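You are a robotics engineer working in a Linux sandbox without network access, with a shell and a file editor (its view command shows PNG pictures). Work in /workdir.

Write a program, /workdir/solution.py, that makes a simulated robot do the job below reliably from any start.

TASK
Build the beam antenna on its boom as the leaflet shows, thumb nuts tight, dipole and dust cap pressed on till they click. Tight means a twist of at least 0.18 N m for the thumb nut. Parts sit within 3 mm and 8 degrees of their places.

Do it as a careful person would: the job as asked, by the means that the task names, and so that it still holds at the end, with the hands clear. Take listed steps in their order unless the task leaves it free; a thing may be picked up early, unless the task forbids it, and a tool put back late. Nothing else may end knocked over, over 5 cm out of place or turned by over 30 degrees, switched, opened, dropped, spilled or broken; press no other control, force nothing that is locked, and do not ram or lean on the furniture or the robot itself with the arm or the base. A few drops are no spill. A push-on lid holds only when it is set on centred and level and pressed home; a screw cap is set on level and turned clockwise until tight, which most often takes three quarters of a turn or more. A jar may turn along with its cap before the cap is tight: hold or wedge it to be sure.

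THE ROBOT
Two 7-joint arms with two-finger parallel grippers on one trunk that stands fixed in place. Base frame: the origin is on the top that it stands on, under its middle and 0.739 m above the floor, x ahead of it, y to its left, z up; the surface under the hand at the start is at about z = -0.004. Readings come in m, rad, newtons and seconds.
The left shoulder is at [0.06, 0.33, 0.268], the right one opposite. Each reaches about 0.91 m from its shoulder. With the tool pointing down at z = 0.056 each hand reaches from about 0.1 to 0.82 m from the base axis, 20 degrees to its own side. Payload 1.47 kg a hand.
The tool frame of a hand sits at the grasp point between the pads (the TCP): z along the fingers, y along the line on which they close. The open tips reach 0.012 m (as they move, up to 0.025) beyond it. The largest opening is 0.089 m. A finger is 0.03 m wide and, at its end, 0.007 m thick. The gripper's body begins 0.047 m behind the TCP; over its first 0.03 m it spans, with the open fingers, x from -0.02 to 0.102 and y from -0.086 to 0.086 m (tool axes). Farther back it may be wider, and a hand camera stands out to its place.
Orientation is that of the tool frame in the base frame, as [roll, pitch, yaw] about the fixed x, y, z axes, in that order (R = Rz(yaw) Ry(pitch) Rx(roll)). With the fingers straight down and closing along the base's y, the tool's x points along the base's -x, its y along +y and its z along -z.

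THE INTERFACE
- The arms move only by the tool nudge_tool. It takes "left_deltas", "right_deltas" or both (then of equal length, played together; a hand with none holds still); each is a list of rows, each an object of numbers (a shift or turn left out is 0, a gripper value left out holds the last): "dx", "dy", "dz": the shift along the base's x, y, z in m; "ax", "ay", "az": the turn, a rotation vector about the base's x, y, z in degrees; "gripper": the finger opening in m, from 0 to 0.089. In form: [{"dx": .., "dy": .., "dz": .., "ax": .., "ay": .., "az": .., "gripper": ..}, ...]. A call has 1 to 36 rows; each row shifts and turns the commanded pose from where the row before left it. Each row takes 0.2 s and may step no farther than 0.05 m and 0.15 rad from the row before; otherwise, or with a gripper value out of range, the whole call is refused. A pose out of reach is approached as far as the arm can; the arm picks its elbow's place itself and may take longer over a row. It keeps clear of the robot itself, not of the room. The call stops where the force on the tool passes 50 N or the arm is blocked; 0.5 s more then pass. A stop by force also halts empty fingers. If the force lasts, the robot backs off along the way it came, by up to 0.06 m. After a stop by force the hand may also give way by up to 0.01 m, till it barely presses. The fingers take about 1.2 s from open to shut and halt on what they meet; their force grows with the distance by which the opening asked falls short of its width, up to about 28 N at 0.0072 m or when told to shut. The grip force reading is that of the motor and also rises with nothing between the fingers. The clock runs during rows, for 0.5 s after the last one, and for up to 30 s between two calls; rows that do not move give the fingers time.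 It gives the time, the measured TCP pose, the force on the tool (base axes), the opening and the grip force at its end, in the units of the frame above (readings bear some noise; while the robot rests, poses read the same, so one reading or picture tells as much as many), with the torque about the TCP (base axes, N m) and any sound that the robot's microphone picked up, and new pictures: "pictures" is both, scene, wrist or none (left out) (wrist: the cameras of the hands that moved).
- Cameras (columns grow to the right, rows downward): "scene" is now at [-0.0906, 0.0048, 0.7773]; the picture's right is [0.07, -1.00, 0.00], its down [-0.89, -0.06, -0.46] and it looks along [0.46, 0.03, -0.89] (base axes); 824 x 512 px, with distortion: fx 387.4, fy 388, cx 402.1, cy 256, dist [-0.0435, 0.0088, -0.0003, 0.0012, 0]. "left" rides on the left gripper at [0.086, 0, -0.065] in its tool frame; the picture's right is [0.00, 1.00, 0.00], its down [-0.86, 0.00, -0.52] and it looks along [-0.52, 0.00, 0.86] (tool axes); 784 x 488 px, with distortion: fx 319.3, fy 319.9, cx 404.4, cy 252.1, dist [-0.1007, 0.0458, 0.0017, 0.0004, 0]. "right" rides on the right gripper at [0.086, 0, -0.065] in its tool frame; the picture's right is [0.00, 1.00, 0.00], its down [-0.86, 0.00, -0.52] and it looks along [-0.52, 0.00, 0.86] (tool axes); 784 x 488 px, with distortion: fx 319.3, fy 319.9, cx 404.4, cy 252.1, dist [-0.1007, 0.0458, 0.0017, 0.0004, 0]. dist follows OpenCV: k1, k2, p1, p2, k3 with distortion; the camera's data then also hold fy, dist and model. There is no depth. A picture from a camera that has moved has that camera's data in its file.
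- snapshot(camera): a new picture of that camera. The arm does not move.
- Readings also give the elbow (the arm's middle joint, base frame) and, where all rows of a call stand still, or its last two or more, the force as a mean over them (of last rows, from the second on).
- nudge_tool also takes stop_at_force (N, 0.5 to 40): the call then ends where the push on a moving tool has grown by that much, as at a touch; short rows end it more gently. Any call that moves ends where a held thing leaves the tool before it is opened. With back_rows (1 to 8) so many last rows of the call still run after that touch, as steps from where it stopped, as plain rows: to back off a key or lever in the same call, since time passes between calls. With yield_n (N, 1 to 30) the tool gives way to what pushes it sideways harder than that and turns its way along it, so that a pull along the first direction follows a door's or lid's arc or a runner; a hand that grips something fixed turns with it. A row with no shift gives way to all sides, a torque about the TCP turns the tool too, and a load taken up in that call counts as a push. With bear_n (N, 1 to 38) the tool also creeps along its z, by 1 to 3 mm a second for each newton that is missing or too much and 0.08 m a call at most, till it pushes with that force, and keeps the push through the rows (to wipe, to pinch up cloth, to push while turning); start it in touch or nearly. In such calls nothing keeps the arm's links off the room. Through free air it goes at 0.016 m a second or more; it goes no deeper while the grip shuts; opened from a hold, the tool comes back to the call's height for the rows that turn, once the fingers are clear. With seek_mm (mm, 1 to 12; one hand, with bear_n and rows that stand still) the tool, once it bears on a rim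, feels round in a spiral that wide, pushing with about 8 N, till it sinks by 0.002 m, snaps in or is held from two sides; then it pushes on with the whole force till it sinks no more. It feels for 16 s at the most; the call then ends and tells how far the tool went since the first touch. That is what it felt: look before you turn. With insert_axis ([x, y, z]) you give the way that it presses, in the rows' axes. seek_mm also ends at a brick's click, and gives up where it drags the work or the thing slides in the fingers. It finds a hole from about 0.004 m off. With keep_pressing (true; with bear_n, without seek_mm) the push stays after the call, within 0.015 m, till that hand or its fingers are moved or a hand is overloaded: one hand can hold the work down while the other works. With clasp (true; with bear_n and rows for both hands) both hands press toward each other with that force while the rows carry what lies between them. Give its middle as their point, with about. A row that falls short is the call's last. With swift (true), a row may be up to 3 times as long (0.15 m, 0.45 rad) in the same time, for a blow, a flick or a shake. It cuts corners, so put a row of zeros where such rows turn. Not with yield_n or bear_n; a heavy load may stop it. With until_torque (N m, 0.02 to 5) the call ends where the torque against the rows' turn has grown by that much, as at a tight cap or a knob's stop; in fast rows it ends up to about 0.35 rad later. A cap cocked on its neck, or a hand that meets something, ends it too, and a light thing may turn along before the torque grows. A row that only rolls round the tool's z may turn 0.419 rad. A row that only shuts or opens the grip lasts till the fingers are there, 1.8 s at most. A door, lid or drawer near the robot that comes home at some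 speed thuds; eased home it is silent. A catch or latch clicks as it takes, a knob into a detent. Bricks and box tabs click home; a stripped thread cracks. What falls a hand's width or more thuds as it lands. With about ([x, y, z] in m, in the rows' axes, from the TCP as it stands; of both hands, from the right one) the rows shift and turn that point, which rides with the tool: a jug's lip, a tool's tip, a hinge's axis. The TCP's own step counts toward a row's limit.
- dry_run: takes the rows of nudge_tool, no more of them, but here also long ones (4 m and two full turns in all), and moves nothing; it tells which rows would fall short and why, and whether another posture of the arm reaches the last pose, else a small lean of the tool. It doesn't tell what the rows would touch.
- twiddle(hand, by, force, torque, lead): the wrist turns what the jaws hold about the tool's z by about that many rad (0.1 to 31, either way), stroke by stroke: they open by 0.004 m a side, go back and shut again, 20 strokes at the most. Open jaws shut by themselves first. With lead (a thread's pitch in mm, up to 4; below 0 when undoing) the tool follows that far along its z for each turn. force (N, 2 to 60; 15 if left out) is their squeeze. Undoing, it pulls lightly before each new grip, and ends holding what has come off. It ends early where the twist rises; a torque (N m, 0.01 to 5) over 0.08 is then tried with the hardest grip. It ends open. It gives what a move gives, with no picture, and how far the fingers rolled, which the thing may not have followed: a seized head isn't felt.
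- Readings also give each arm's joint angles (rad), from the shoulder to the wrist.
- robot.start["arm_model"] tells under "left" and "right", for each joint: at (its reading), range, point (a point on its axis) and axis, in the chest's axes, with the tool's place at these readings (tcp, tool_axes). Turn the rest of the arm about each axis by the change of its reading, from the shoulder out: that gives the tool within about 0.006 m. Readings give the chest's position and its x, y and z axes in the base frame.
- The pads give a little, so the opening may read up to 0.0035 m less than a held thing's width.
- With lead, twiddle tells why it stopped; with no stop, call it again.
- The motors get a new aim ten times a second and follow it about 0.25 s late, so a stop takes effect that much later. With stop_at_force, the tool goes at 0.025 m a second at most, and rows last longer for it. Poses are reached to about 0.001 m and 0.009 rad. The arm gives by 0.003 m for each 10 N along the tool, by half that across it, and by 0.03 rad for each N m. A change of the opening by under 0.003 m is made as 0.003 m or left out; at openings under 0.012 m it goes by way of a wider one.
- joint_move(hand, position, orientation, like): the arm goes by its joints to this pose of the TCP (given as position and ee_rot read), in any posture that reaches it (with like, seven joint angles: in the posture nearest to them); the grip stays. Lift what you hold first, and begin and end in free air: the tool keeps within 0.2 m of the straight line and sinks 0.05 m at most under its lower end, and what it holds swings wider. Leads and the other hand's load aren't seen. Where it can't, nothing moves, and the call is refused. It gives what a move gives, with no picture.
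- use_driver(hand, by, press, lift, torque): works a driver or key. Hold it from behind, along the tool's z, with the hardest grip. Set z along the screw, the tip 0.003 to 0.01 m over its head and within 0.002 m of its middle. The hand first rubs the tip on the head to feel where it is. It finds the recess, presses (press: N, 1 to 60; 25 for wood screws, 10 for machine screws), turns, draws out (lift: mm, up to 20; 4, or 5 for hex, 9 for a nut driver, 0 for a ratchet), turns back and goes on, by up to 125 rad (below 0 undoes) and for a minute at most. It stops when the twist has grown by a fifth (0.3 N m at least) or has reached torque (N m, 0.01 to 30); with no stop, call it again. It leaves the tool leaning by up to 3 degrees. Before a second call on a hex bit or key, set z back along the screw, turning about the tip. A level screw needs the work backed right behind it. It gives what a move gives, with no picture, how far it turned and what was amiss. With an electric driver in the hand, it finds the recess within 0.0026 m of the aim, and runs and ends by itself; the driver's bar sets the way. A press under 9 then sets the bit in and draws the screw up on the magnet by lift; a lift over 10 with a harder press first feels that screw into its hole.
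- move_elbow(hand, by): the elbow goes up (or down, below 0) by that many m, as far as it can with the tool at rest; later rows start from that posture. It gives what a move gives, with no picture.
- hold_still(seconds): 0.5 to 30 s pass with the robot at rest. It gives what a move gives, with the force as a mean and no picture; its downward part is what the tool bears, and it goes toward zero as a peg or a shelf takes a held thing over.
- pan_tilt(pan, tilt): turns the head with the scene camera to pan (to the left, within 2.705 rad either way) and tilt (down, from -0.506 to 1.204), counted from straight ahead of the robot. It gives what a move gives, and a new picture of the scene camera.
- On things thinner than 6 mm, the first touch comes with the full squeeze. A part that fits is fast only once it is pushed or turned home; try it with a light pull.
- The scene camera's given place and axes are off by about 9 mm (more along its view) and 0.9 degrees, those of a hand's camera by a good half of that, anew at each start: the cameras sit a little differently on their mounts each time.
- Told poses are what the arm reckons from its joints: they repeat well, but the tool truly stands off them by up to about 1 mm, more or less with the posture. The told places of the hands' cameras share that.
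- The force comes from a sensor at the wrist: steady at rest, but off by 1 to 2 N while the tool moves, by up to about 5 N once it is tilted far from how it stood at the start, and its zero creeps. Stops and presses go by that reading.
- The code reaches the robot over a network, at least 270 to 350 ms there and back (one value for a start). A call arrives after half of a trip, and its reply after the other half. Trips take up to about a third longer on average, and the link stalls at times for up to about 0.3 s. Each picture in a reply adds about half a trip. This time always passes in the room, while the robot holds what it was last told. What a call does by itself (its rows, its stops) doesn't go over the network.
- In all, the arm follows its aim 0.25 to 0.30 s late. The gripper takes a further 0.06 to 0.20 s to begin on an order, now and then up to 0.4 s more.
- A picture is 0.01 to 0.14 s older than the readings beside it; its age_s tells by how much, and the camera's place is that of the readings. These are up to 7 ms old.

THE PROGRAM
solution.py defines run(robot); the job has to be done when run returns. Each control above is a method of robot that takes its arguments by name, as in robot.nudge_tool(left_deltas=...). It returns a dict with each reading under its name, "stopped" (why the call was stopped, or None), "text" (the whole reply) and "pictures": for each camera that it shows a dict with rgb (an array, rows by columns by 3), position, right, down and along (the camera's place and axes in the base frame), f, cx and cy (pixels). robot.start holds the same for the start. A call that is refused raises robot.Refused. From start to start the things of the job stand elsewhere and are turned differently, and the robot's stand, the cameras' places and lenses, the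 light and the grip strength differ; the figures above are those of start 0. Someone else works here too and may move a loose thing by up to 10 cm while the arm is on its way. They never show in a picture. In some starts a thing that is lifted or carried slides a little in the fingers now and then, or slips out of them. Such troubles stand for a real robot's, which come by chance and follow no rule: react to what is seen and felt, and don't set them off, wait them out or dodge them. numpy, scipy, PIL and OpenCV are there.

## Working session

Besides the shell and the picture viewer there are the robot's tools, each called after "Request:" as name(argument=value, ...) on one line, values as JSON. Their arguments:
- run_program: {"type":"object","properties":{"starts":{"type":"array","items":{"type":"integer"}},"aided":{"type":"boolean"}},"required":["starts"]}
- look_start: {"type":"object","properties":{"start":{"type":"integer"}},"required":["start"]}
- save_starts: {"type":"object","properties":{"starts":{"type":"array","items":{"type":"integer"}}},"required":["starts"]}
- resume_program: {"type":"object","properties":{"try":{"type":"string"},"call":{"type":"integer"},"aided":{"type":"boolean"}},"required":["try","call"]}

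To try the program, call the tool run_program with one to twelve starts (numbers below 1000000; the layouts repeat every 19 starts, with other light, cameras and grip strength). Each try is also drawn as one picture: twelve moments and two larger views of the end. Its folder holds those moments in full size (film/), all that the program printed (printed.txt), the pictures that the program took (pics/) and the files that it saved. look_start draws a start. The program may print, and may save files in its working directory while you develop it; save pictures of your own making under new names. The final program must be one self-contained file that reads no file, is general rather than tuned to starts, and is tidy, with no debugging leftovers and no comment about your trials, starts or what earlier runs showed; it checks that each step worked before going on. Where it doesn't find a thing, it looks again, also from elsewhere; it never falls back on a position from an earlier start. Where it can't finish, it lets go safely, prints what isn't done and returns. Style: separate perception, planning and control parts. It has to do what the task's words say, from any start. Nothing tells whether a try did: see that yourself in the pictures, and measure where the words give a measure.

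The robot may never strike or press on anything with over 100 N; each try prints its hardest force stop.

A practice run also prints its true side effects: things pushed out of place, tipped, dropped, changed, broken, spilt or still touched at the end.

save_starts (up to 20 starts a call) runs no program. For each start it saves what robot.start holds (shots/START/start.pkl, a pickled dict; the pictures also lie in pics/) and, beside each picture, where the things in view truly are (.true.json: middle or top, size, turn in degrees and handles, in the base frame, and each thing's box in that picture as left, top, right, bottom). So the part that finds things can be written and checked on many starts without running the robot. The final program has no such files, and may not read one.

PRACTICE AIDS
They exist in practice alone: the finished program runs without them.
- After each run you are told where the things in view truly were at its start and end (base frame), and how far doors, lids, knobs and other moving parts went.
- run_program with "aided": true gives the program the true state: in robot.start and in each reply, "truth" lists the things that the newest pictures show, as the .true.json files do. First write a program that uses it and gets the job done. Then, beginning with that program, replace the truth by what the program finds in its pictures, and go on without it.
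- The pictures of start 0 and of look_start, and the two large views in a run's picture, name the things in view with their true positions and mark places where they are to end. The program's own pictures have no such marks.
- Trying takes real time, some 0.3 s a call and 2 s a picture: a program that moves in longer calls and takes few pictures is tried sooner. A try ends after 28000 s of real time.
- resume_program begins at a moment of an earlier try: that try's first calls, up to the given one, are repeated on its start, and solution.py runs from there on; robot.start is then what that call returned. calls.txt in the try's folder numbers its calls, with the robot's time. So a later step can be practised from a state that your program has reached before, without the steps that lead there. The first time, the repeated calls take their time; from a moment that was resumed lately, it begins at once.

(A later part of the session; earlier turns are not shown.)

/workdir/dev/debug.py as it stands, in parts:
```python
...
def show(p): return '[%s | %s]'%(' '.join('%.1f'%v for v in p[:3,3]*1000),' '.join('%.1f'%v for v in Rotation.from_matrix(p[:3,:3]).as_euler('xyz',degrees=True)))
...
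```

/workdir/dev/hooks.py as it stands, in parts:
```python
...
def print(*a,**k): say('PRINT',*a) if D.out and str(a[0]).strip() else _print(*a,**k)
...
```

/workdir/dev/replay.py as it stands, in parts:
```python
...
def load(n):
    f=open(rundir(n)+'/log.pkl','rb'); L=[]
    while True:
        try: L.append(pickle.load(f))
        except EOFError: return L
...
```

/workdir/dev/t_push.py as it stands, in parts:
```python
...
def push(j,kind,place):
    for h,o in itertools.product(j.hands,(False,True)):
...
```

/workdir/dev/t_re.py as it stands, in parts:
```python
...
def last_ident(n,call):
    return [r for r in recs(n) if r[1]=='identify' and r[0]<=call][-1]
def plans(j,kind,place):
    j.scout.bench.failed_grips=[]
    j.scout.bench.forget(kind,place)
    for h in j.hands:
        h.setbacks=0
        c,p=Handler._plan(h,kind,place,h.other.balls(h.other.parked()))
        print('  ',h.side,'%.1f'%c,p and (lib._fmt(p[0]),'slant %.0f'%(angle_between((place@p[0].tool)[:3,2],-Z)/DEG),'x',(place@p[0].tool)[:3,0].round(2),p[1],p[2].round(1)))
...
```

```bash
cd /workdir && cat src/a_head.py src/b_skinds.py src/e_arm.py; cat dev/replay.py dev/hooks.py dev/build.sh dev/odd.sh dev/tr.sh
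```

```text
"""Builds the beam antenna: saddles, elements, thumb nuts, dipole and dust cap.

Parts of this file: geometry, shapes, perception, planning, control, the job.
Lengths are in metres, angles in radians, and poses are 4 x 4 matrices.
"""
import contextlib
import itertools

import cv2
import numpy as np
from scipy.spatial import ConvexHull
from scipy.spatial.transform import Rotation

# ======================================================================
# Geometry
# ======================================================================

MM = 0.001
DEG = np.pi / 180
X, Y, Z = np.eye(3)


def unit(v):
    v = np.asarray(v, float)
    return v / np.maximum(np.linalg.norm(v, axis=-1, keepdims=True), 1e-12)


def length(v):
    return np.linalg.norm(v, axis=-1)


def turn(vector):
    """Rotation matrix of a rotation vector."""
    return Rotation.from_rotvec(vector).as_matrix()


def turn_vector(matrix):
    return Rotation.from_matrix(matrix).as_rotvec()


def angle_between(a, b):
    return np.arccos(np.clip((unit(a) * unit(b)).sum(-1), -1, 1))


def align(a, b):
    """The shortest rotation that takes direction a to direction b."""
    axis = np.cross(a, b)
    if length(axis) < 1e-9:
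        axis = np.cross(a, [0.6, 0.48, 0.64])
    return turn(unit(axis) * angle_between(a, b))


def pose(place=(0, 0, 0), axes=np.eye(3)):
    matrix = np.eye(4)
    matrix[:3, :3], matrix[:3, 3] = axes, place
    return matrix


def inverse(p):
    return pose(-p[:3, :3].T @ p[:3, 3], p[:3, :3].T)


def apply(p, points):
    return np.asarray(points) @ p[:3, :3].T + p[:3, 3]


def shifted(p, by):
    return pose(p[:3, 3] + by, p[:3, :3])


def stepped(p, step):
    """The pose after a shift and a turn, both given in its own axes."""
    return p @ pose(step[:3], turn(step[3:]))


def step_between(a, b):
    d = inverse(a) @ b
    return np.r_[d[:3, 3], turn_vector(d[:3, :3])]


def levelled(p):
    """The pose with the axis that is nearest to upright set exactly so."""
    axis = p[:3, np.abs(p[2, :3]).argmax()]
    return pose(p[:3, 3], align(axis * np.sign(axis[2]), Z) @ p[:3, :3])


def heading(v):
    return np.arctan2(v[1], v[0])


def bearing(angle):
    return np.array([np.cos(angle), np.sin(angle), 0.0])


def wrap(angle):
    return (angle + np.pi) % (2 * np.pi) - np.pi


class Kind:
    """A sort of part.

    jaws lists the part's axes along which it can be gripped, each with its width;
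    tips is the height of the finger tips over the part's origin in a grip from above;
    rests are the ways it can lie; spins is how many turns about z look the same (0: all);
    flat is the thickness of a long part's ends, and how far past their middle the tips reach from the edge;
    bounds are the ranges of boxes that hold the part between them.
    """

    def __init__(self, name, shape, colour, jaws, tips, rests, spins, flat=None, bounds=None):
        self.name, self.shape, self.colour, self.spins, self.flat = name, shape, colour, spins, flat
        self.jaws = [(side * axis, width * MM) for axis, width in jaws for side in (1, -1)]
        self.tips = tips * MM
        self.rests = [turn(np.multiply(rest, DEG)) for rest in rests]
        self.bounds = bounds or [np.c_[shape.corners.min(0), shape.corners.max(0)] / MM]
        self.long = shape.radius > 0.05

    def alikes(self, place):
        """The poses that cannot be told from this one."""
        count = self.spins or 24
        return [place @ pose(axes=turn(2 * np.pi * i / count * Z)) for i in range(count)]


def round_jaws(width):
    return [(bearing(a * DEG), width) for a in range(0, 180, 15)]


SADDLES = Kind("saddle", SADDLE, "black", [(X, 24), (Y, 30)], -1.5,
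               [(0, 0, 0), (0, 90, 0), (90, 0, 0), (180, 0, 0), (18, 0, 0)], 2)
NUTS = Kind("thumb nut", NUT, "brass", round_jaws(26), -4, [(0, 0, 0), (180, 0, 0), (35, 0, 0), (90, 0, 0)], 0)
CAPS = Kind("dust cap", CAP, "orange", round_jaws(21), -3.5, [(0, 0, 0), (180, 0, 0), (30, 0, 0), (90, 0, 0)], 0)
DIPOLES = Kind("dipole", DIPOLE, "white", [(X, 30)], -6.5,
               [(0, a, 0) for a in (0, 90, -90, 40, -40, 135, -135, 180)], 2, (4, 11),
               [((-15, 15), (-85, 85), (-11, 9.5)), ((-7, 7), (-7, 7), (-19, 19))])
ELEMENTS = [Kind(colour + " element", element_shape(colour), colour, [(X, 12)], -2.5,
                 [(0, 0, 0), (0, 90, 0)], 2, (8, 3)) for colour in ELEMENT_LENGTHS]
PUSH_FITS = DIPOLES, CAPS


# ======================================================================
# Planning
# ======================================================================

def chain(a, b, radius, count):
    """Balls (x, y, z, radius in mm) in a row from a to b."""
    return [[*p, radius] for p in np.linspace(a, b, count)]


# Balls that fill each link of the right arm with all joints at zero, from its shoulder.
LINK_BALLS = (
    chain((0, 0, -245), (0, 0, 0), 48, 10),
    chain((0, 30, 0), (0, 90, 0), 52, 3),
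    chain((0, 90, 45), (0, 75, 125), 42, 3) + chain((0, 35, 130), (0, 0, 150), 48, 2),
    chain((0, 0, 195), (52, 0, 293), 47, 4),
    chain((52, -45, 293), (52, -85, 293), 46, 2) + chain((35, -80, 335), (-25, -55, 410), 38, 3)
    + chain((-25, -10, 420), (-25, 0, 460), 42, 2),
    chain((-25, 0, 490), (-25, 0, 545), 40, 3) + chain((-25, 40, 570), (-25, 65, 635), 36, 3),
    chain((-25, 5, 635), (-101, 0, 625), 44, 3) + chain((-101, 0, 660), (-101, 0, 720), 41, 3),
)


def hand_balls(opening):
    """Balls that fill the gripper, in the tool's axes; the fingers' come last."""
    half, tip = opening / MM / 2, tip_reach(opening) / MM
    balls = chain((0, -14, -122), (0, 14, -122), 38, 2) + chain((0, -24, -95), (0, 24, -95), 30, 3)
    balls += chain((0, -30, -68), (0, 30, -68), 22, 3) + chain((-48, 0, -112), (-48, 0, -92), 20, 2)
    balls += chain((15, -37, -59), (15, 37, -59), 11, 6) + chain((-14, -37, -59), (-14, 37, -59), 11, 6)
    balls += [[91, 0, -76, 20], [66, 0, -98, 11], [48, 0, -110, 12], [0, -43, -164, 12]]
    knuckle = bearing(np.arccos((half - 9) / 55) - 26 * DEG)
    for side in (1, -1):
        balls += [[0, side * (half + 26), tip - 62, 11], [0, side * (half + 11), tip - 53, 16]]
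        balls += [[0, side * (35 + out * knuckle[0]), out * knuckle[1] - 91, 9] for out in (34, 49)]
    for side in (1, -1):
        balls += chain((0, side * (half + 7), tip - 14), (0, side * (half + 7), tip - 36), 7, 3)
        for back in (3.5, 15, 30):
            balls += chain((-12, side * (half + 3.5), tip - back), (12, side * (half + 3.5), tip - back), 3.5, 3)
        balls += [[x, side * (half + y), tip - 1, 1] for x in (-14, 14) for y in (1, 6.5)]
    return np.array(balls) * MM


FINGER_BALLS = 32


class Arm:
    """Kinematics of one arm, for many postures at once."""

    def __init__(self, model, chest):
        self.axes = unit(model["axis"])
        self.points = np.array(model["point"]) + chest
        self.tool = pose(np.array(model["tcp"]) + chest, turn(turn_vector(np.array(model["tool_axes"]).T)))
        self.low, self.high = np.array(model["range"]).T
        links = self.links(-np.array(model["at"]))[0]
        self.points = np.array([apply(link, p) for link, p in zip(links, self.points)])
        self.axes = np.array([link[:3, :3] @ a for link, a in zip(links, self.axes)])
        self.tool = links[7] @ self.tool
        self.shoulder = self.points[0]

    def links(self, postures):
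        """How the base and the seven links have moved from the zero posture."""
        postures = np.atleast_2d(postures)
        moves = np.tile(np.eye(4), (len(postures), 8, 1, 1))
        turns = turn((postures[..., None] * self.axes).reshape(-1, 3)).reshape(-1, 7, 3, 3)
        moves[:, 1:, :3, :3] = turns
        moves[:, 1:, :3, 3] = self.points - np.einsum("njab,jb->nja", turns, self.points)
        for i in range(2, 8):
            moves[:, i] = moves[:, i - 1] @ moves[:, i]
        return moves

    def tools(self, postures):
        return self.links(postures)[:, 7] @ self.tool

    def balls(self, postures, on_tool):
        """Middles, radii and link numbers of the arm's balls and of those that ride on the tool."""
        links = self.links(postures)
        frames = [links[:, i] @ pose(self.shoulder) for i in range(7)] + [links[:, 7] @ self.tool]
        mirror = np.array([1, -np.sign(self.shoulder[1]), 1, 1])
        groups = [mirror * group * MM for group in LINK_BALLS] + [on_tool]
        middles = [g[:, :3] @ f[:, :3, :3].transpose(0, 2, 1) + f[:, None, :3, 3] for f, g in zip(frames, groups)]
        return (np.concatenate(middles, 1), np.concatenate(groups)[:, 3],
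                np.repeat(np.arange(8), [len(g) for g in groups]))

    def solve(self, goals, seeds, rounds=20):
        """Postures near the seeds, with joint 3 kept, for the tool poses; and which of them get there."""
        postures, free = np.array(seeds, float, ndmin=2), [0, 1, 3, 4, 5, 6]
        goals = np.broadcast_to(goals, (len(postures), 4, 4))
        for _ in range(rounds):
            links = self.links(postures)
            tools = links[:, 7] @ self.tool
            twist = turn_vector(goals[:, :3, :3] @ tools[:, :3, :3].transpose(0, 2, 1))
            error = np.c_[goals[:, :3, 3] - tools[:, :3, 3], 0.3 * twist]
            axes = np.einsum("njab,jb->nja", links[:, :7, :3, :3], self.axes)
            points = np.einsum("njab,jb->nja", links[:, :7, :3, :3], self.points) + links[:, :7, :3, 3]
            slopes = np.concatenate([np.cross(axes, tools[:, None, :3, 3] - points), 0.3 * axes], 2)[:, free]
            step = np.linalg.solve(slopes @ slopes.transpose(0, 2, 1) + 2e-5 * np.eye(6), slopes @ error[..., None])[..., 0]
            postures[:, free] += step / np.maximum(1, np.abs(step).max(1, keepdims=True) / 0.6)
        middle = (self.low + self.high) / 2
        postures = middle + wrap(postures - middle)
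        return postures, (length(error) < 0.3 * MM) & (self.room(postures) > 0.02)

    def room(self, postures):
        """How far the joints are from their ends."""
        return np.minimum(postures - self.low, self.high - postures).min(-1)

    def reach(self, goals, swivels):
        """Elbow-up postures for the tool poses, with joint 3 at the swivels."""
        wrists = goals[:, :3, 3] - 0.2 * goals[:, :3, 2] - self.shoulder
        seeds = np.tile([0, 0, 0, 2.3, 0, 0.85, 0], (len(goals), 1))
        seeds[:, 0] = heading(wrists.T) * self.axes[0, 2] - swivels
        seeds[:, 2] = swivels
        seen = np.einsum("nab,na->nb", self.tools(seeds)[:, :3, :3], goals[:, :3, 0])
        seeds[:, 6] = heading(seen.T) * (self.axes[6] @ self.tool[:3, 2])
        return self.solve(goals, seeds)
# from replay import *; R=play('012_start3', stop=call_no, exp=None)  -> runs current src against logged replies
from lib import *
import lib
exec(open('/workdir/dev/debug.py').read().replace('exec(HOOKS)',open('/workdir/dev/hooks.py').read()),lib.__dict__)
from lib import *
def rundir(n): return sorted(glob.glob(f'/workdir/runs/{n}'+('' if '_start' in n else '*')))[0]
def load(n):
    f=open(rundir(n)+'/log.pkl','rb'); L=[]
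    while True:
        try: L.append(pickle.load(f))
        except EOFError: return L
def withrgb(n,L,i):
    ids=sorted({int(os.path.basename(f).split('_')[0]) for f in glob.glob(rundir(n)+'/pics/*.png')}); k=sum(1 for l in L[:i] if not isinstance(l[2],str) and l[2]['pictures'])
    r=dict(L[i][2]); r['pictures']={c:dict(p,rgb=cv2.imread(f'{rundir(n)}/pics/{ids[k]:03d}_{c}.png')[...,::-1]) for c,p in r['pictures'].items()}; return r
class Halt(BaseException): pass
class Replay:
    class Refused(Exception): pass
    def __init__(s,n,stop): s.n=n; s.L=load(n); s.i=0; s.stop=stop; s.start=withrgb(n,s.L,0)
    def __getattr__(s,name):
        def f(**a):
            s.i+=1
            if s.i>=len(s.L) or s.i>s.stop: raise Halt('end')
            if s.L[s.i][0]!=name: raise Halt(f'diverged at {s.i}: {name} vs {s.L[s.i][0]}')
            if isinstance(s.L[s.i][2],str): raise s.Refused(s.L[s.i][2])
            return withrgb(s.n,s.L,s.i)
        return f
def play(n,stop=10**9,exp=None,quiet=0):
    if exp: exec(open(f'/workdir/dev/{exp}.py').read(),lib.__dict__)
    R=Replay(n,stop); D.n=0; frames={}
    say0=lib.say; lib.say=lambda *a: say0(*a) if D.n>=quiet else None
    try: lib.run(R)
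    except Halt as e:
        print('HALT',e); tb=e.__traceback__
        while tb: frames[tb.tb_frame.f_code.co_name]=dict(tb.tb_frame.f_locals); tb=tb.tb_next
    lib.say=say0
    return D.job,frames
def state(n,call=None):
    fs=sorted(glob.glob(rundir(n)+'/state*.pkl'),key=lambda f:int(f.split('state')[-1][:-4]))
    if call is not None: fs=[f for f in fs if int(f.split('state')[-1][:-4])<=call] or fs[:1]
    return lib._U(open(fs[-1],'rb')).load()
class Shot:
    """hand view at snapshot call i, with tool pose, opening and truth"""
    def __init__(s,n,i,L=None):
        L=L or load(n); S=state(n,i); r=withrgb(n,L,i); s.side=side=list(r['pictures'])[0]
        H=S[2 if side=='left' else 3]; s.boom=H['boom']; s.view=View(r['pictures'][side],H['mount']); s.truth=r.get('truth',[])
        j=i
        while isinstance(L[j][2],str) or side+'_position' not in L[j][2]: j-=1
        q=L[j][2]; s.tool=pose(q[side+'_position'],Rotation.from_euler('xyz',q[side+'_ee_rot']).as_matrix()); s.opening=q[side+'_opening']
        s.view.blocked=s.view.silhouette([c*MM for c,_ in finger_pieces(s.opening)],s.tool,4)
    def true(s,name):
        x=min([x for x in s.truth if x['name'].endswith(name)],key=lambda x:length(x['centre']-s.tool[:3,3])); return pose(x['centre'],turn(x['yaw']*DEG*Z)),x['tilt']
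def recs(n):
    f=open(rundir(n)+'/rec.pkl','rb'); R=[]
    while True:
        try: R.append(lib._U(f).load())
        except EOFError: return R
def tpose(x): return pose(x['centre'],turn(x['yaw']*DEG*Z)@turn((np.pi if x['tilt']>170 else 0)*X))
def at(n,call):
    L=load(n); st=max(int(f.split('state')[-1][:-4]) for f in glob.glob(rundir(n)+'/state*.pkl') if int(f.split('state')[-1][:-4])<=call)
    R=Replay(n,10**9); R.i=call
    for l in L[1:call+1]:
        if not isinstance(l[2],str): R.start.update({k:v for k,v in l[2].items() if k!='pictures'})
    return revive(R,os.path.basename(rundir(n)),st)
def why(P,q):
    m,r,l=P.arm.balls(q[None],P.on_tool); O=P.bench.obstacles()
    g=np.array([box_distance([o],m[0])-r-8*MM*(l<7)+9*(l<3) for o in O]); i,k=np.unravel_index(g.argmin(),g.shape); return 'obst %d %s ball %d link %d gap %.1f'%(i,O[i][0][:3,3].round(2),k,l[k],g.min()/MM)
def pic(n,i,sc=0.6):
    L=load(n)
    while L[i][0]!='snapshot': i-=1
    im=np.ascontiguousarray(list(withrgb(n,L,i)['pictures'].values())[0]['rgb']); im=cv2.resize(im,None,fx=sc,fy=sc,interpolation=cv2.INTER_AREA)
    return cv2.putText(im,f'{n[4:]}:{i}',(3,14),0,.45,(255,255,0))
KINDS=[SADDLES,NUTS,CAPS,DIPOLES]+ELEMENTS
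def wrapm(owner,name):
    def deco(g):
        f=getattr(owner,name) if owner else globals()[name]
        h=lambda *a,**k: g(f,*a,**k)
        if owner: setattr(owner,name,staticmethod(h) if isinstance(owner.__dict__[name],staticmethod) else h)
        else: globals()[name]=h
    return deco
_print=print
def print(*a,**k): say('PRINT',*a) if D.out and str(a[0]).strip() else _print(*a,**k)
@wrapm(Job,'__init__')
def _(f,self,robot): f(self,robot); D.job=self
@wrapm(None,'calibrate')
def _(f,views,*a): r=f(views,*a); say('calibrate',_fmt(r),'%.2f'%support(views,BOOM,r[1])); return r
for o,n in ((Handler,'put_down'),(Handler,'pass_on'),(Fitter,'press_home'),(Scout,'find_boom_again'),(Scout,'near_seat')): trace(o,n,True)
@wrapm(Handler,'_plan_shove')
def _(f,self,hand,kind,place,on_top):
    r=f(self,hand,kind,place,on_top); say('## shove',hand.side,on_top,r and ((r[0]/MM).round(),r[1][:3,2].round(2))); return r
@wrapm(None,'identify')
def _(f,views,kind,spot,bench):
    p,m=f(views,kind,spot,bench); record('identify',kind,[getattr(v,'n',0) for v in views],spot,p); say('identify',kind.name,show(p),'%.2f'%m,true_near(kind,p)); return p,m
@wrapm(Hand,'view')
def _(f,self,*a): v=f(self,*a); v.n=D.n; return v
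@wrapm(Scout,'examine')
def _(f,self,hand,kind,spot):
    r=f(self,hand,kind,spot)
    if not r: say('EMPTY',kind.name,show(spot))
    return r
@wrapm(Scout,'on_seat')
def _(f,self,hand,seat):
    r=f(self,hand,seat); say('on_seat',None if r is None else round(r/MM,1),true_near(seat.kind,shifted(hand.boom@seat.place,(r or 0)*Z))); return r
@wrapm(Handler,'_take')
def _(f,self,hand,kind,place,views,grip,opening,start):
    say('take',hand.side,_fmt(grip),'slant %.0f'%(angle_between((place@grip.tool)[:3,2],-Z)/DEG),'spare %.0f'%((opening-grip.width)/MM)); return f(self,hand,kind,place,views,grip,opening,start)
def record(*a):
    if D.log: _P(open('rec.pkl','ab')).dump((D.n,)+a)
@wrapm(Handler,'inspect')
def _(f,hand,*a):
    b=hand.held; v=f(hand,*a); record('inspect',hand.kind,b,hand.held)
    d=np.r_[(hand.held[:3,3]-b[:3,3])/MM,turn_vector(hand.held[:3,:3]@b[:3,:3].T)/DEG][[0,2,4]]
    say('inspect'+' SLID'*bool(abs(d).max()>1),d.round(1),'sup %.2f'%support([v],hand.kind.shape,hand.part),'open %.1f'%(hand.opening/MM),true_near(hand.kind,hand.part)); return v
@wrapm(Scout,'boom_in')
def _(f,self,hand,view,seat):
    r=f(self,hand,view,seat); D.seen=r
    if r is None: say('BOOM not seen')
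    return r
@wrapm(Fitter,'_find_hole')
def _(f,self,hand,seat,*a):
    r=f(self,hand,seat,*a); S=hand.boom@seat.place
    say('hole: part',(apply(inverse(S),hand.part[:3,3])/MM).round(1),'seen',(apply(inverse(S),(D.seen@seat.place)[:3,3])/MM).round(1),'cam',(S[:3,:3].T@hand.pose[:3,0]).round(1),'F',r.round(1)); return r
@wrapm(HoleSearch,'missed')
def _(f,self,aim,at,push): say('   miss',aim/MM,(at/MM).round(1),push.round(1)); f(self,aim,at,push)
class _P(pickle.Pickler):
    def persistent_id(s,o):
        if isinstance(o,Kind): return ('K',KINDS.index(o))
        if isinstance(o,Seat): return ('S',SEATS.index(o))
        if isinstance(o,Sighting): return ('G',(KINDS.index(o.kind),o.place.tolist(),float(o.votes)))
        if isinstance(o,(Hand,Link,Bench,Arm,View,Scout,Handler,Fitter)): return ('X',0)
class _U(pickle.Unpickler):
    def persistent_load(s,p): return KINDS[p[1]] if p[0]=='K' else SEATS[p[1]] if p[0]=='S' else Sighting(KINDS[p[1][0]],np.array(p[1][1]),p[1][2]) if p[0]=='G' else Ellipsis
def _objs(j): return [j.scout,j.scout.bench,*j.hands]
def dump(job):
    if D.log: _P(open('state%d.pkl'%D.n,'wb')).dump([dict(o.__dict__) for o in _objs(job)])
@wrapm(Job,'build')
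def _(f,self,seat): say('## build',seat.name); dump(self); return f(self,seat)
def revive(robot,run,call):
    d='/workdir/runs/'+run; S=_U(open(f'{d}/state{call}.pkl','rb')).load(); D.n=call
    class F: start=dict(pickle.load(open('/workdir/shots/0/start.pkl','rb'))); Refused=robot.Refused
    j=Job(F); j.link.robot=robot; j.link.readings.update(robot.start)
    j.scout.bench=Bench(S[1]['boom'],S[1]['shoulders'])
    for o,st in zip(_objs(j),S): o.__dict__.update({k:v for k,v in st.items() if v is not Ellipsis and k!='hands'})
    for h in j.hands: h.bench=j.scout.bench; h.arm=Arm(robot.start['arm_model'][h.side],np.array(j.link.readings['chest position']))
    j.handler=Handler(j.scout); j.fitter=Fitter(j.scout,j.handler)
    if type(robot).__name__!='Replay': j.link.call('hold_still',seconds=0.5)
    return j
#!/bin/bash
# build.sh [final | experiment-file]
cd /workdir
if [ "$1" = final ]; then cat src/*.py > solution.py; else
{ echo "import os; os.environ['OMP_NUM_THREADS']=os.environ['OPENBLAS_NUM_THREADS']='1'"; cat src/*.py; sed -e '/^exec(HOOKS)/{r dev/hooks.py' -e 'd}' dev/debug.py; [ -n "$1" ] && cat dev/$1.py; } > solution.py; fi
python -m py_compile solution.py && rm -rf __pycache__ && wc -l solution.py
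#!/bin/bash
# notable lines only, repeats within one build folded
W=${W:-150} /workdir/dev/tr.sh $1 $2 $3 | awk '/^==/{print; m=0; delete n; b=""; next} /## build/{delete n; b=$0; next} / miss /{m++; next} /hole:/{if(m>2)print "   misses",m; m=0} /TUMBLED|FAILED|failed|PRINT|SLID|EMPTY|REFUSED|BOOM|## [^b]|END|Error/ || (/ > / && !/twiddle|heard: snap$|force.: 3. /) || (/identify/ && /tilt ([2-9][0-9]|1[0-9][0-9])$/) {k=$0; gsub(/[-0-9. ]/,"",k); if (n[k]++<'${N:-2}') {if(b)print b; b=""; print}}' 
#!/bin/bash
case $1 in *_start*) g=$1;; *) g="$1*";; esac
for f in /workdir/runs/$g/trace.txt; do echo "== ${f:14:-10}"; grep -v -e '^  File' -e '^     *[a-z~^]' -e '^$' -e Traceback $f | sed -e 's/ mm from the red end//' -e 's/; trying again//' -e 's/: the force on the tool changed.*/ TOUCH/' -e 's/; the commanded pose.*//' -e "s/nudge_tool//" -e 's/  */ /g' | awk -v a=${2:-0} -v b=${3:-99999} '$1+0>=a && $1+0<=b || $1 !~ /^[0-9]+$/' | cut -c1-${W:-230}; done
```

```bash
cd /workdir && W=170 dev/tr.sh 027_start64 425 700 | head -70; grep -n "^7 \|^ 7\|start 7\b" truths.txt | head; head -20 truths.txt | cut -c1-400
```

```text
== 027_start64
429 695 identify thumb nut [63.7 -234.0 -0.7 | -180.0 0.0 173.2] 0.90 err [ 2.7 -17. -2.7] yaw -21.0 tilt 0
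441 724 identify thumb nut [63.9 -235.4 -1.3 | -180.0 -0.0 169.5] 0.87 err [ 2.9 -18.4 -3.3] yaw -21.0 tilt 0
441 724 take left grip(w26 lean165 c7.7) slant 15 spare 16
445 744 PRINT the left arm has no clear way
454 775 identify thumb nut [64.3 -234.4 -0.8 | -180.0 -0.0 171.9] 0.90 err [ 3.3 -17.4 -2.8] yaw -21.0 tilt 0
466 813 identify thumb nut [63.8 -235.0 -1.3 | -180.0 -0.0 171.4] 0.87 err [ 2.8 -18. -3.3] yaw -21.0 tilt 0
469 819 PRINT no grip on the thumb nut is in reach
478 838 identify thumb nut [64.0 -234.7 -2.0 | -180.0 0.0 173.6] 0.88 err [ 3. -17.7 -4. ] yaw -21.0 tilt 0
478 838 ## shove right False (array([78., 34., 0.]), array([-0.44, -0.57, -0.7 ]))
483 853 > {'stop_at_force': 5} z20.5 F [-1.4, -0.3, -2.2] stopped in row 5 (right hand) TOUCH
487 860 PRINT the thumb nut had to be slid into the open
496 874 identify thumb nut [68.9 -232.5 -1.9 | -180.0 0.0 169.9] 0.90 err [-0.1 0.5 0.1] yaw 19.0 tilt 180
509 904 identify thumb nut [68.7 -233.0 -1.1 | -180.0 -0.0 174.1] 0.86 err [-0.3 0. 0.9] yaw 19.0 tilt 180
509 904 take left grip(w26 lean165 c6.5) slant 15 spare 16
513 923 PRINT the left arm has no clear way
522 940 identify thumb nut [69.2 -232.2 -0.9 | -180.0 -0.0 172.7] 0.91 err [0.2 0.8 1.1] yaw 19.0 tilt 180
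534 967 identify thumb nut [68.7 -232.8 -1.2 | -180.0 -0.0 167.0] 0.85 err [-0.3 0.2 0.8] yaw 19.0 tilt 180
534 967 take left grip(w26 lean165 c6.5) slant 15 spare 16
537 974 REFUSED joint_move was refused: it found no way there; nothing moved
539 976 REFUSED joint_move was refused: it found no way there; nothing moved
541 978 REFUSED joint_move was refused: it found no way there; nothing moved
542 978 REFUSED joint_move was refused: it found no way there; nothing moved
544 980 REFUSED joint_move was refused: it found no way there; nothing moved
546 982 REFUSED joint_move was refused: it found no way there; nothing moved
547 982 REFUSED joint_move was refused: it found no way there; nothing moved
549 984 REFUSED joint_move was refused: it found no way there; nothing moved
550 984 REFUSED joint_move was refused: it found no way there; nothing moved
553 989 PRINT the left arm has no clear way
561 1007 identify thumb nut [68.9 -232.4 -1.5 | -180.0 -0.0 168.9] 0.88 err [-0.1 0.6 0.5] yaw 19.0 tilt 180
572 1033 identify thumb nut [68.6 -233.1 -1.3 | -180.0 -0.0 173.6] 0.88 err [-0.4 -0.1 0.7] yaw 19.0 tilt 180
572 1033 take left grip(w26 lean165 c6.5) slant 15 spare 16
576 1053 PRINT the left arm has no clear way
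585 1072 identify thumb nut [69.1 -232.2 -1.0 | -180.0 -0.0 171.2] 0.89 err [0.1 0.8 1. ] yaw 19.0 tilt 180
597 1103 identify thumb nut [68.7 -232.9 -1.1 | -180.0 -0.0 171.0] 0.89 err [-0.3 0.1 0.9] yaw 19.0 tilt 180
597 1103 take left grip(w26 lean165 c6.5) slant 15 spare 16
601 1122 PRINT Stopped: the left arm has no clear way.
603 1127 PRINT Not done: thumb nut 31, thumb nut 186 mm from the red end, thumb nut 271 mm from the red end, thumb nut 356 mm from the red end, dipole 106 mm from the red
603 1127 END cpu 159
--- 0
   antenna boom [0.313, 0.019, 0.044] [0.387, 0.12, 0.096] -82.0 0 [-0.004, 0.092]
   antenna leaflet [0.563, 0.069, 0.129] [0.42, 0.193, 0.265] -83.0 0 
   blue element [0.298, 0.393, 0.018] [0.012, 0.146, 0.008] -75.0 0 
   dust cap [0.334, -0.464, 0.003]  -11.0 0 
   element saddle [0.216, 0.057, 0.007]  132.0 0 
   element saddle [0.383, -0.179, 0.008]  66.0 90 
   element saddle [0.246, -0.425, 0.007]  -128.0 0 
   element saddle [0.226, -0.348, 0.007]  -26.0 0 
   gold element [0.289, 0.429, 0.018] [0.012, 0.16, 0.008] -75.0 0 
   green element [0.318, 0.319, 0.018] [0.012, 0.153, 0.008] -75.0 0 
   loop dipole [0.329, 0.274, 0.026] [0.03, 0.172, 0.039] -75.0 0 
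   red element [0.308, 0.356, 0.018] [0.012, 0.186, 0.008] -75.0 0 
   thumb nut [0.133, -0.145, 0.003]  118.0 0 
   thumb nut [0.17, -0.26, 0.003]  101.0 0 
   thumb nut [0.576, -0.236, 0.003]  118.0 0 
   thumb nut [0.511, -0.2, 0.003]  178.0 0 
--- 1
   antenna boom [0.365, 0.017, 0.045] [0.387, 0.12, 0.096] -88.0 0 [-0.003, 0.093]
   antenna leaflet [0.618, 0.041, 0.129] [0.42, 0.193, 0.265] -87.0 0 
```

```bash
cd /workdir && cat dev/t_re.py dev/t_re2.py dev/t_push.py dev/t_cap.py dev/x_shove.py; cat dev/debug.py
```

```text
from replay import *
from t_cap import explain
def last_ident(n,call):
    return [r for r in recs(n) if r[1]=='identify' and r[0]<=call][-1]
def plans(j,kind,place):
    j.scout.bench.failed_grips=[]
    j.scout.bench.forget(kind,place)
    for h in j.hands:
        h.setbacks=0
        c,p=Handler._plan(h,kind,place,h.other.balls(h.other.parked()))
        print('  ',h.side,'%.1f'%c,p and (lib._fmt(p[0]),'slant %.0f'%(angle_between((place@p[0].tool)[:3,2],-Z)/DEG),'x',(place@p[0].tool)[:3,0].round(2),p[1],p[2].round(1)))
if __name__=='__main__':
  for n,c in (('022_start42',778),('022_start45',961),('022_start50',729)):
    j=at(n,c); r=last_ident(n,c); print(n,r[0],r[2].name,show(r[5])); plans(j,r[2],r[5])
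from t_re import *
def best_gaps(j,hand,kind,place,spare=0.010,n=8):
    b=j.scout.bench; b.failed_grips=[]; b.forget(kind,place)
    print('in boom frame',show(inverse(b.boom)@place),[(s.kind.name,round(s.votes,1),(apply(inverse(b.boom),s.place[:3,3])/MM).round()) for s in b.loose if s.votes>1.2])
    rows=[]
    for g in grips(kind,-place[2,:3]):
        B=hand_balls(g.width+spare); t=place@g.tool; m=apply(t,B[:,:3]); d=b.distance(m)-B[:,3]
        rows.append((d.min(),g,t,d.argmin(),B[d.argmin()],m[d.argmin()]))
    rows.sort(key=lambda r:-r[0])
    for d,g,t,k,B,m in rows[:n]:
        q,good=hand.arm.reach(np.array([t]*5),np.array([0,.5,-.5,1,-1]))
        print('%.1f'%(d/MM),lib._fmt(g),'at',(g.tool[:3,3]/MM).round(),'slant %.0f'%(angle_between(t[:3,2],-Z)/DEG),'z',(b.boom[:3,:3].T@t[:3,2]).round(2),'x',(b.boom[:3,:3].T@t[:3,0]).round(2),'ball',(B/MM).round(),'at',(apply(inverse(b.boom),m)/MM).round(),good*1)
if __name__=='__main__':
  for n,c,h in (('022_start42',778,0),('022_start50',729,1)):
    j=at(n,c); r=last_ident(n,c); print(n,r[0],r[2].name,show(r[5])); best_gaps(j,j.hands[h],r[2],r[5],n=12)
  j=at('022_start43',217); r=last_ident('022_start43',217); plans(j,r[2],r[5])
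from t_re import *
def push(j,kind,place):
    for h,o in itertools.product(j.hands,(False,True)):
        t=time.time(); p=j.handler._plan_shove(h,kind,place,o); B=j.scout.bench.boom[:3,:3].T
        print('  push',h.side,o,p and ((B@p[0]/MM).round(),'z',(B@p[1][:3,2]).round(2),'x',(B@p[1][:3,0]).round(2)),'%.1fs'%(time.time()-t))
if __name__=='__main__':
  for n,c in (('022_start42',778),('022_start45',961),('022_start50',729)):
    j=at(n,c); r=last_ident(n,c); print(n,r[0],r[2].name,show(r[5])); t=time.time(); plans(j,r[2],r[5]); print(time.time()-t); push(j,r[2],r[5])
from replay import *
def explain(j,hand,kind,place,n=12,maxlean=20):
    j.scout.bench.forget(kind,place)
    options=[g for g in grips(kind,-place[2,:3]) if angle_between(g.tool[:3,2],-Z)<maxlean*DEG]; P=hand.planner(options[0].width+0.010)
    tools=np.array([place@g.tool for g in options]); body,fing=P.hand_gaps(tools)
    rows=[]
    for sw in (0,.5,-.5,1,-1):
        q,good=hand.arm.reach(tools,np.full(len(tools),sw)); tb,tr=P.gaps(q)
        for i in np.flatnonzero(good): rows.append((min(tr[i]-0.003,tb[i]),i,sw,tb[i],tr[i],q[i]))
    rows.sort(key=lambda r:-r[0])
    for m,i,sw,tb,tr,q in rows[:n]:
        g=options[i]; t=tools[i]
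        print('lean %.0f cost %.1f'%(angle_between(g.tool[:3,2],-Z)/DEG,g.cost),'x',t[:3,0].round(2),'sw',sw,'body %.1f fing %.1f tb %.1f tr %.1f'%(body[i]/MM,fing[i]/MM,tb/MM,tr/MM),q.round(1),why(P,q))
    r=Handler._plan(hand,kind,place); print('plan',r and (lib._fmt(r[0]),r[1],r[2]))
if __name__=='__main__':
    j=at('021_start26',385); explain(j,j.hands[1],CAPS,pose(np.array([110.4,-261.9,4.1])*MM),4)
    j=at('021_start29',196); explain(j,j.hands[0],ELEMENTS[0],pose(np.array([164.2,170.2,13.4])*MM,turn(-63.4*DEG*Z)),6)
    print(show(j.scout.bench.rack) if j.scout.bench.rack is not None else None, [(s.kind.name,show(s.place),round(s.votes,1)) for s in j.scout.bench.loose if s.votes>1.2 and length(s.place[:2,3]-[.164,.17])<.12])
    save([[pic('021_start29',196,1)]])
def experiment(robot):
    job=Job(robot); job.set_up(); b=job.scout.bench
    for kind,top in ((CAPS,False),(NUTS,False),(SADDLES,False),(CAPS,True),(DIPOLES,False),(ELEMENTS[1],False),(NUTS,False)):
      try:
        hand,place,views=job.scout.locate(kind); b.forget(kind,place)
        if job.handler._shove(hand,kind,place,top):
            hand.grip(.089); hand.view(); say('SHOVED',kind.name,true_near(kind,b.loose[-1].place))
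      except Trouble as e: say('TROUBLE',e); job._recover()
    job.finish()


# ---- debug ----
import os, pickle, time, traceback, functools
cv2.setNumThreads(1)
np.set_printoptions(precision=2, suppress=True, linewidth=170)
def show(p): return '[%s | %s]'%(' '.join('%.1f'%v for v in p[:3,3]*1000),' '.join('%.1f'%v for v in Rotation.from_matrix(p[:3,:3]).as_euler('xyz',degrees=True)))
class D: log=None; n=0; t=0; truth=[]; out=None; job=None; calls=[]
def say(*a):
    line='%3d %4.0f '%(D.n,D.t)+' '.join(str(x) for x in a)
    if D.out: D.out.write(line+'\n'); D.out.flush()
    else: _print(line)
def _slim(r):
    r=dict(r); r['pictures']={c:{k:v for k,v in p.items() if k!='rgb'} for c,p in (r.get('pictures') or {}).items()}; return r
def _fmt(v):
    if isinstance(v,np.ndarray) and v.shape==(4,4): return show(v)
    if isinstance(v,(float,np.floating)): return '%.4g'%v
    if isinstance(v,(Kind,Seat)): return v.name[:18]
    if isinstance(v,Hand): return v.side
    if isinstance(v,Grip): return 'grip(w%.0f lean%.0f c%.1f)'%(v.width/MM,angle_between(v.tool[:3,2],-Z)/DEG,v.cost)
    if isinstance(v,tuple): return ' '.join(_fmt(x) for x in v)
    if isinstance(v,(bool,np.bool_,str,int)): return str(v)
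    return ''
_call=Link.call
def _logged(self,name,**a):
    try: r=_call(self,name,**a)
    except Trouble as e:
        D.n+=1
        if D.log: pickle.dump((name,a,str(e)),D.log); D.log.flush()
        say('REFUSED',str(e)[:200]); raise
    D.n+=1; D.t=r.get('time_s',D.t)
    if r.get('truth'): D.truth=r['truth']
    if D.log: pickle.dump((name,a,_slim(r)),D.log); D.log.flush()
    extra=[l for l in r['text'].split('\n') if l and not l.startswith(('left','right','time_s','chest','head','Picture','picture'))]
    if name in('nudge_tool','twiddle','joint_move','hold_still') and (r.get('stopped') or name=='twiddle' or 'bear_n' in a or r.get('heard')):
        h=a.get('hand') or ('left' if 'left_deltas' in a else 'right')
        say('   >',name,{k:v for k,v in a.items() if 'deltas' not in k and k not in('position','like','orientation','hand','insert_axis')},'z%.1f'%(r[h+'_position'][2]*1000),'F',r[h+'_force'],' | '.join(extra)[:260])
    return r
Link.call=_logged
def trace(owner,name,before=False):
    f=getattr(owner,name,None) if owner else globals().get(name)
    if f is None: return
    @functools.wraps(f)
    def g(*a,**k):
        if before: say('##',name,_fmt(a))
        try: r=f(*a,**k)
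        except Trouble as e: say('!!',name,_fmt(a),'TROUBLE',e); raise
        if not before: say(name,_fmt(a),'->',_fmt(r))
        return r
    if owner: setattr(owner,name,g)
    else: globals()[name]=g
def true_near(kind,p):
    T=[x for x in D.truth if x['name'].endswith(kind.name)]
    if not T: return ''
    x=min(T,key=lambda x:length(np.array(x['centre'])-p[:3,3]))
    return 'err %s yaw %s tilt %s'%(((p[:3,3]-x['centre'])*1000).round(1),x.get('yaw'),x.get('tilt'))
exec(HOOKS)
_run=run
def run(robot):
    if type(robot).__name__ not in ('Replay','Sim'):
        D.log=open('log.pkl','wb'); D.out=open('trace.txt','w'); pickle.dump(('start',{},_slim(robot.start)),D.log)
    D.truth=robot.start.get('truth',[])
    t=time.process_time()
    try: (globals().get('experiment') or _run)(robot)
    except Exception: say(traceback.format_exc())
    say('END cpu %.0f'%(time.process_time()-t))
    if D.log: print(' '*3000)
```

```bash
cd /workdir && python - <<'E'
import re,numpy as np
cur=None
for l in open('truths.txt'):
    if l.startswith('---'): cur=int(l.split()[1]); continue
    m=re.match(r'\s+(.*?) \[(.*?)\]',l)
    if not m: continue
    p=np.array([float(x) for x in m.group(2).split(',')])
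    for s in ((.06,-.33),(.06,.33),(0,0)):
        d=np.hypot(*(p[:2]-s))
        if d<0.135 and 'boom' not in m.group(1): print(cur,m.group(1),p[:2],'d=%.0f'%(d*1000),s)
E
cat > dev/t_64.py <<'E'
from t_push import *
for n,c in (('027_start64',410),('027_start64',441),('027_start64',509)):
    j=at(n,c); r=last_ident(n,c); print(n,r[0],r[2].name,show(r[5]),[h.arm.shoulder for h in j.hands]); plans(j,r[2],r[5]); push(j,r[2],r[5])
E
cd dev; time python t_64.py; W=170 ./tr.sh 027_start64 380 428
```

```text
0 thumb nut [ 0.17 -0.26] d=130 (0.06, -0.33)
2 thumb nut [ 0.115 -0.261] d=88 (0.06, -0.33)
6 element saddle [ 0.086 -0.207] d=126 (0.06, -0.33)
7 dust cap [ 0.11  -0.262] d=84 (0.06, -0.33)
7 element saddle [ 0.112 -0.059] d=127 (0, 0)
7 thumb nut [ 0.061 -0.217] d=113 (0.06, -0.33)
10 gold element [0.13  0.237] d=116 (0.06, 0.33)
14 element saddle [ 0.162 -0.408] d=128 (0.06, -0.33)
14 thumb nut [ 0.174 -0.338] d=114 (0.06, -0.33)
16 element saddle [ 0.137 -0.227] d=129 (0.06, -0.33)
17 thumb nut [ 0.173 -0.38 ] d=124 (0.06, -0.33)
18 element saddle [ 0.135 -0.24 ] d=117 (0.06, -0.33)
027_start64 401 thumb nut [61.2 -216.1 -2.5 | 0.0 0.0 175.4] [array([0.06, 0.33, 0.27]), array([ 0.06, -0.33,  0.27])]
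   left 4.0 ('grip(w26 lean30 c3.5)', 'slant 30', 'x', array([ 0.49,  0.71, -0.5 ]), 0.042, array([1.5, 0.3, 0. , 2.3, 1.2, 0.3, 1.4]))
   right 4.7 ('grip(w26 lean30 c3.5)', 'slant 30', 'x', array([ 0.07,  0.86, -0.5 ]), 0.042, array([ 1.5, -0.3,  0. ,  2.9,  0. ,  1.1,  0. ]))
388    0 ## shove left False (array([31., 45.,  0.]), array([-0.18, -0.56, -0.81]))
  push left False (array([-49.,  25.,  -0.]), 'z', array([ 0.58, -0.1 , -0.81]), 'x', array([-0.36, -0.92, -0.14])) 1.4s
388    0 ## shove left True (array([31., 45.,  0.]), array([-0.27, -0.39, -0.88]))
  push left True (array([-49.,  25.,  -0.]), 'z', array([ 0.42, -0.21, -0.88]), 'x', array([0.46, 0.89, 0.  ])) 2.0s
388    0 ## shove right False (array([31., 45.,  0.]), array([-0.18, -0.56, -0.81]))
  push right False (array([-49.,  25.,  -0.]), 'z', array([ 0.58, -0.1 , -0.81]), 'x', array([-0.36, -0.92, -0.14])) 1.3s
388    0 ## shove right True (array([31., 45.,  0.]), array([-0.05, -0.57, -0.82]))
  push right True (array([-49.,  25.,  -0.]), 'z', array([ 0.57,  0.03, -0.82]), 'x', array([ 0.05, -1.  , -0.  ])) 1.5s
027_start64 441 thumb nut [63.9 -235.4 -1.3 | -180.0 -0.0 169.5] [array([0.06, 0.33, 0.27]), array([ 0.06, -0.33,  0.27])]
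   left 10.5 ('grip(w26 lean165 c7.7)', 'slant 15', 'x', array([-0.55,  0.8 , -0.26]), 0.042, array([ 0.7,  0.6,  1. ,  2. , -1.1,  0.8, -1.7]))
   right inf None
388    0 ## shove left False (array([123.,  43.,   0.]), array([ 0.07, -0.51, -0.86]))
  push left False (array([-59., 116.,   0.]), 'z', array([ 0.49,  0.13, -0.86]), 'x', array([-0.74, -0.45, -0.5 ])) 3.7s
388    0 ## shove left True (array([55., 65.,  0.]), array([-0.43, -0.51, -0.74]))
  push left True (array([-71.,  46.,  -0.]), 'z', array([ 0.56, -0.36, -0.74]), 'x', array([-0.54, -0.84, -0.  ])) 1.2s
388    0 ## shove right False (array([123.,  43.,   0.]), array([-0.3 , -0.64, -0.71]))
  push right False (array([-59., 116.,   0.]), 'z', array([ 0.67, -0.22, -0.71]), 'x', array([-0.64, -0.65, -0.41])) 3.5s
388    0 ## shove right True (array([55., 65.,  0.]), array([-0.12, -0.66, -0.74]))
  push right True (array([-71.,  46.,  -0.]), 'z', array([ 0.67, -0.03, -0.74]), 'x', array([-0.05, -1.  , -0.  ])) 1.2s
027_start64 509 thumb nut [68.7 -233.0 -1.1 | -180.0 -0.0 174.1] [array([0.06, 0.33, 0.27]), array([ 0.06, -0.33,  0.27])]
   left 9.2 ('grip(w26 lean165 c6.5)', 'slant 15', 'x', array([-0.39,  0.88, -0.26]), 0.042, array([ 0.6,  0.6,  1. ,  2.1, -1.1,  0.7, -2. ]))
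   right inf None
388    0 ## shove left False (array([78., 35.,  0.]), array([-0.35, -0.35, -0.87]))
  push left False (array([-45.,  72.,   0.]), 'z', array([ 0.39, -0.3 , -0.87]), 'x', array([-0.8 , -0.59, -0.15])) 3.8s
388    0 ## shove left True (array([50., 69.,  0.]), array([-0.39, -0.54, -0.74]))
  push left True (array([-75.,  40.,  -0.]), 'z', array([ 0.59, -0.32, -0.74]), 'x', array([-0.48, -0.88, -0.  ])) 1.4s
388    0 ## shove right False (array([78., 35.,  0.]), array([-0.43, -0.57, -0.7 ]))
  push right False (array([-45.,  72.,   0.]), 'z', array([ 0.62, -0.36, -0.7 ]), 'x', array([-0.68, -0.69, -0.25])) 3.0s
388    0 ## shove right True (array([50., 69.,  0.]), array([-0.39, -0.54, -0.74]))
  push right True (array([-75.,  40.,  -0.]), 'z', array([ 0.59, -0.32, -0.74]), 'x', array([-0.48, -0.88, -0.  ])) 1.2s
== 027_start64
380 602 hole: part [0.3 0.2 9.8] seen [-0.3 -0.5 0. ] cam [ 0. 1. -0.] F [-0.2 -0.1 -0. ]
388 613 on_seat 0.5 err [ 0.6 -0.2 0.3] yaw -98.0 tilt 0
388 613 ## build thumb nut 31
401 640 identify thumb nut [61.2 -216.1 -2.5 | 0.0 0.0 175.4] 0.88 err [ 0.2 0.9 -0.5] yaw -20.0 tilt 0
401 640 take right grip(w26 lean30 c3.5) slant 30 spare 16
415 667 > {'stop_at_force': 8} z63.7 F [-0.6, -0.4, -1.3] stopped in row 9 (right hand): the held thing left the tool
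421 674 PRINT the thumb nut slipped out of the fingers
real	0m28.749s
user	0m26.223s
sys	0m1.328s
```

```bash
cd /workdir/dev && cat > t_64b.py <<'E'
from replay import *
L=load('027_start64')
for i in range(479,487):
    n,a,r=L[i]
    print(i,n,{k:(v if 'deltas' not in k else (len(v),{q:round(x,4) for q,x in v[0].items() if abs(x)>1e-4})) for k,v in a.items() if k not in('like','orientation','position')}, r.get('right_position'), r.get('right_force'), r.get('right_wrist_torque'),r.get('right_joint angles'), r.get('stopped'))
E
python t_64b.py; grep -n "NUT\b\|^CAP\b" -A3 ../src/b_shapes.py | head -30; ls /workdir/runs/027_start64 /workdir/runs/027_start64/film
```

```text
479 nudge_tool {'right_deltas': (1, {})} [0.0225, -0.1671, 0.1528] [0.2, 0.4, -0.6] [-0.08, 0.0, 0.01] [1.82, -0.963, 0.035, 2.957, -0.017, 1.318, -0.25] None
480 joint_move {'hand': 'right'} [0.0681, -0.2017, 0.0614] [-1.3, -0.1, -1.9] [-0.22, 0.01, 0.07] [1.162, -0.099, 0.016, 2.803, 0.204, 1.227, -1.089] None
481 nudge_tool {'right_deltas': (12, {'dx': -0.0022, 'dy': -0.0028, 'dz': -0.0034, 'ax': 0.0016, 'ay': -0.002, 'az': -0.0004}), 'stop_at_force': 6} [0.0415, -0.2358, 0.0213] [-1.2, -0.1, -2.0] [-0.22, 0.02, 0.07] [1.194, -0.033, 0.056, 2.937, 0.283, 1.026, -1.119] None
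482 nudge_tool {'right_deltas': (3, {'dz': -0.001})} [0.0417, -0.2354, 0.0201] [-1.2, -0.1, -2.1] [-0.23, 0.03, 0.07] [1.192, -0.026, 0.056, 2.937, 0.284, 1.019, -1.121] None
483 nudge_tool {'right_deltas': (22, {'dx': 0.0035, 'dy': 0.0015}), 'stop_at_force': 5} [0.0519, -0.2316, 0.0205] [-1.4, -0.3, -2.2] [-0.22, 0.01, 0.08] [1.169, -0.009, 0.038, 2.913, 0.25, 1.028, -1.127] stopped in row 5 (right hand): the force on the tool changed by as much as was asked; the commanded pose now lies on the row's line, as far along as the tool got
484 nudge_tool {'right_deltas': (12, {'dx': 0.0022, 'dy': 0.0028, 'dz': 0.0035}), 'stop_at_force': 8} [0.0783, -0.1982, 0.0619] [-1.4, -0.3, -2.0] [-0.2, 0.01, 0.06] [1.131, -0.079, 0.016, 2.775, 0.182, 1.234, -1.101] None
485 hold_still {'seconds': 1} [0.0781, -0.1983, 0.0617] [-1.3, -0.2, -2.1] [-0.21, 0.02, 0.07] [1.133, -0.077, 0.017, 2.777, 0.182, 1.232, -1.101] None
486 nudge_tool {'left_deltas': (1, {}), 'stop_at_force': 8} [0.0781, -0.1983, 0.0617] [-1.4, -0.2, -2.1] [-0.22, 0.01, 0.08] [1.133, -0.077, 0.017, 2.777, 0.182, 1.232, -1.101] None
216:NUT = nut_shape()
217:CAP = Shape([(rod(-6.8 * Z, 6.8 * Z, 10.35, 48), "orange")], [(-6.8 * Z, -Z, 7.5, "black")])
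218-LEAFLET = Shape([(prism([(-96, 2), (-95, 1), (43, 264), (44, 263)], 0, (-210, 210)), "white")], spacing=8)
219-RACK_BLOCKS = [((-100, 100), (-60, 60), (0, 6)), ((57, 93), (-23, 23), (6, 20)),
220-               ((-100, 50), (39, 51), (6, 18)), ((-100, 50), (-51, -39), (6, 18))]
/workdir/runs/027_start64:
calls.txt
film
film.png
log.pkl
pics
printed.txt
rec.pkl
solution.py
state141.pkl
state182.pkl
state222.pkl
state263.pkl
state306.pkl
state347.pkl
state388.pkl
state57.pkl
state98.pkl
trace.txt

/workdir/runs/027_start64/film:
00_0s.png
01_38s.png
02_77s.png
03_135s.png
04_193s.png
05_269s.png
06_373s.png
07_511s.png
08_663s.png
09_825s.png
10_971s.png
11_1128s.png
```

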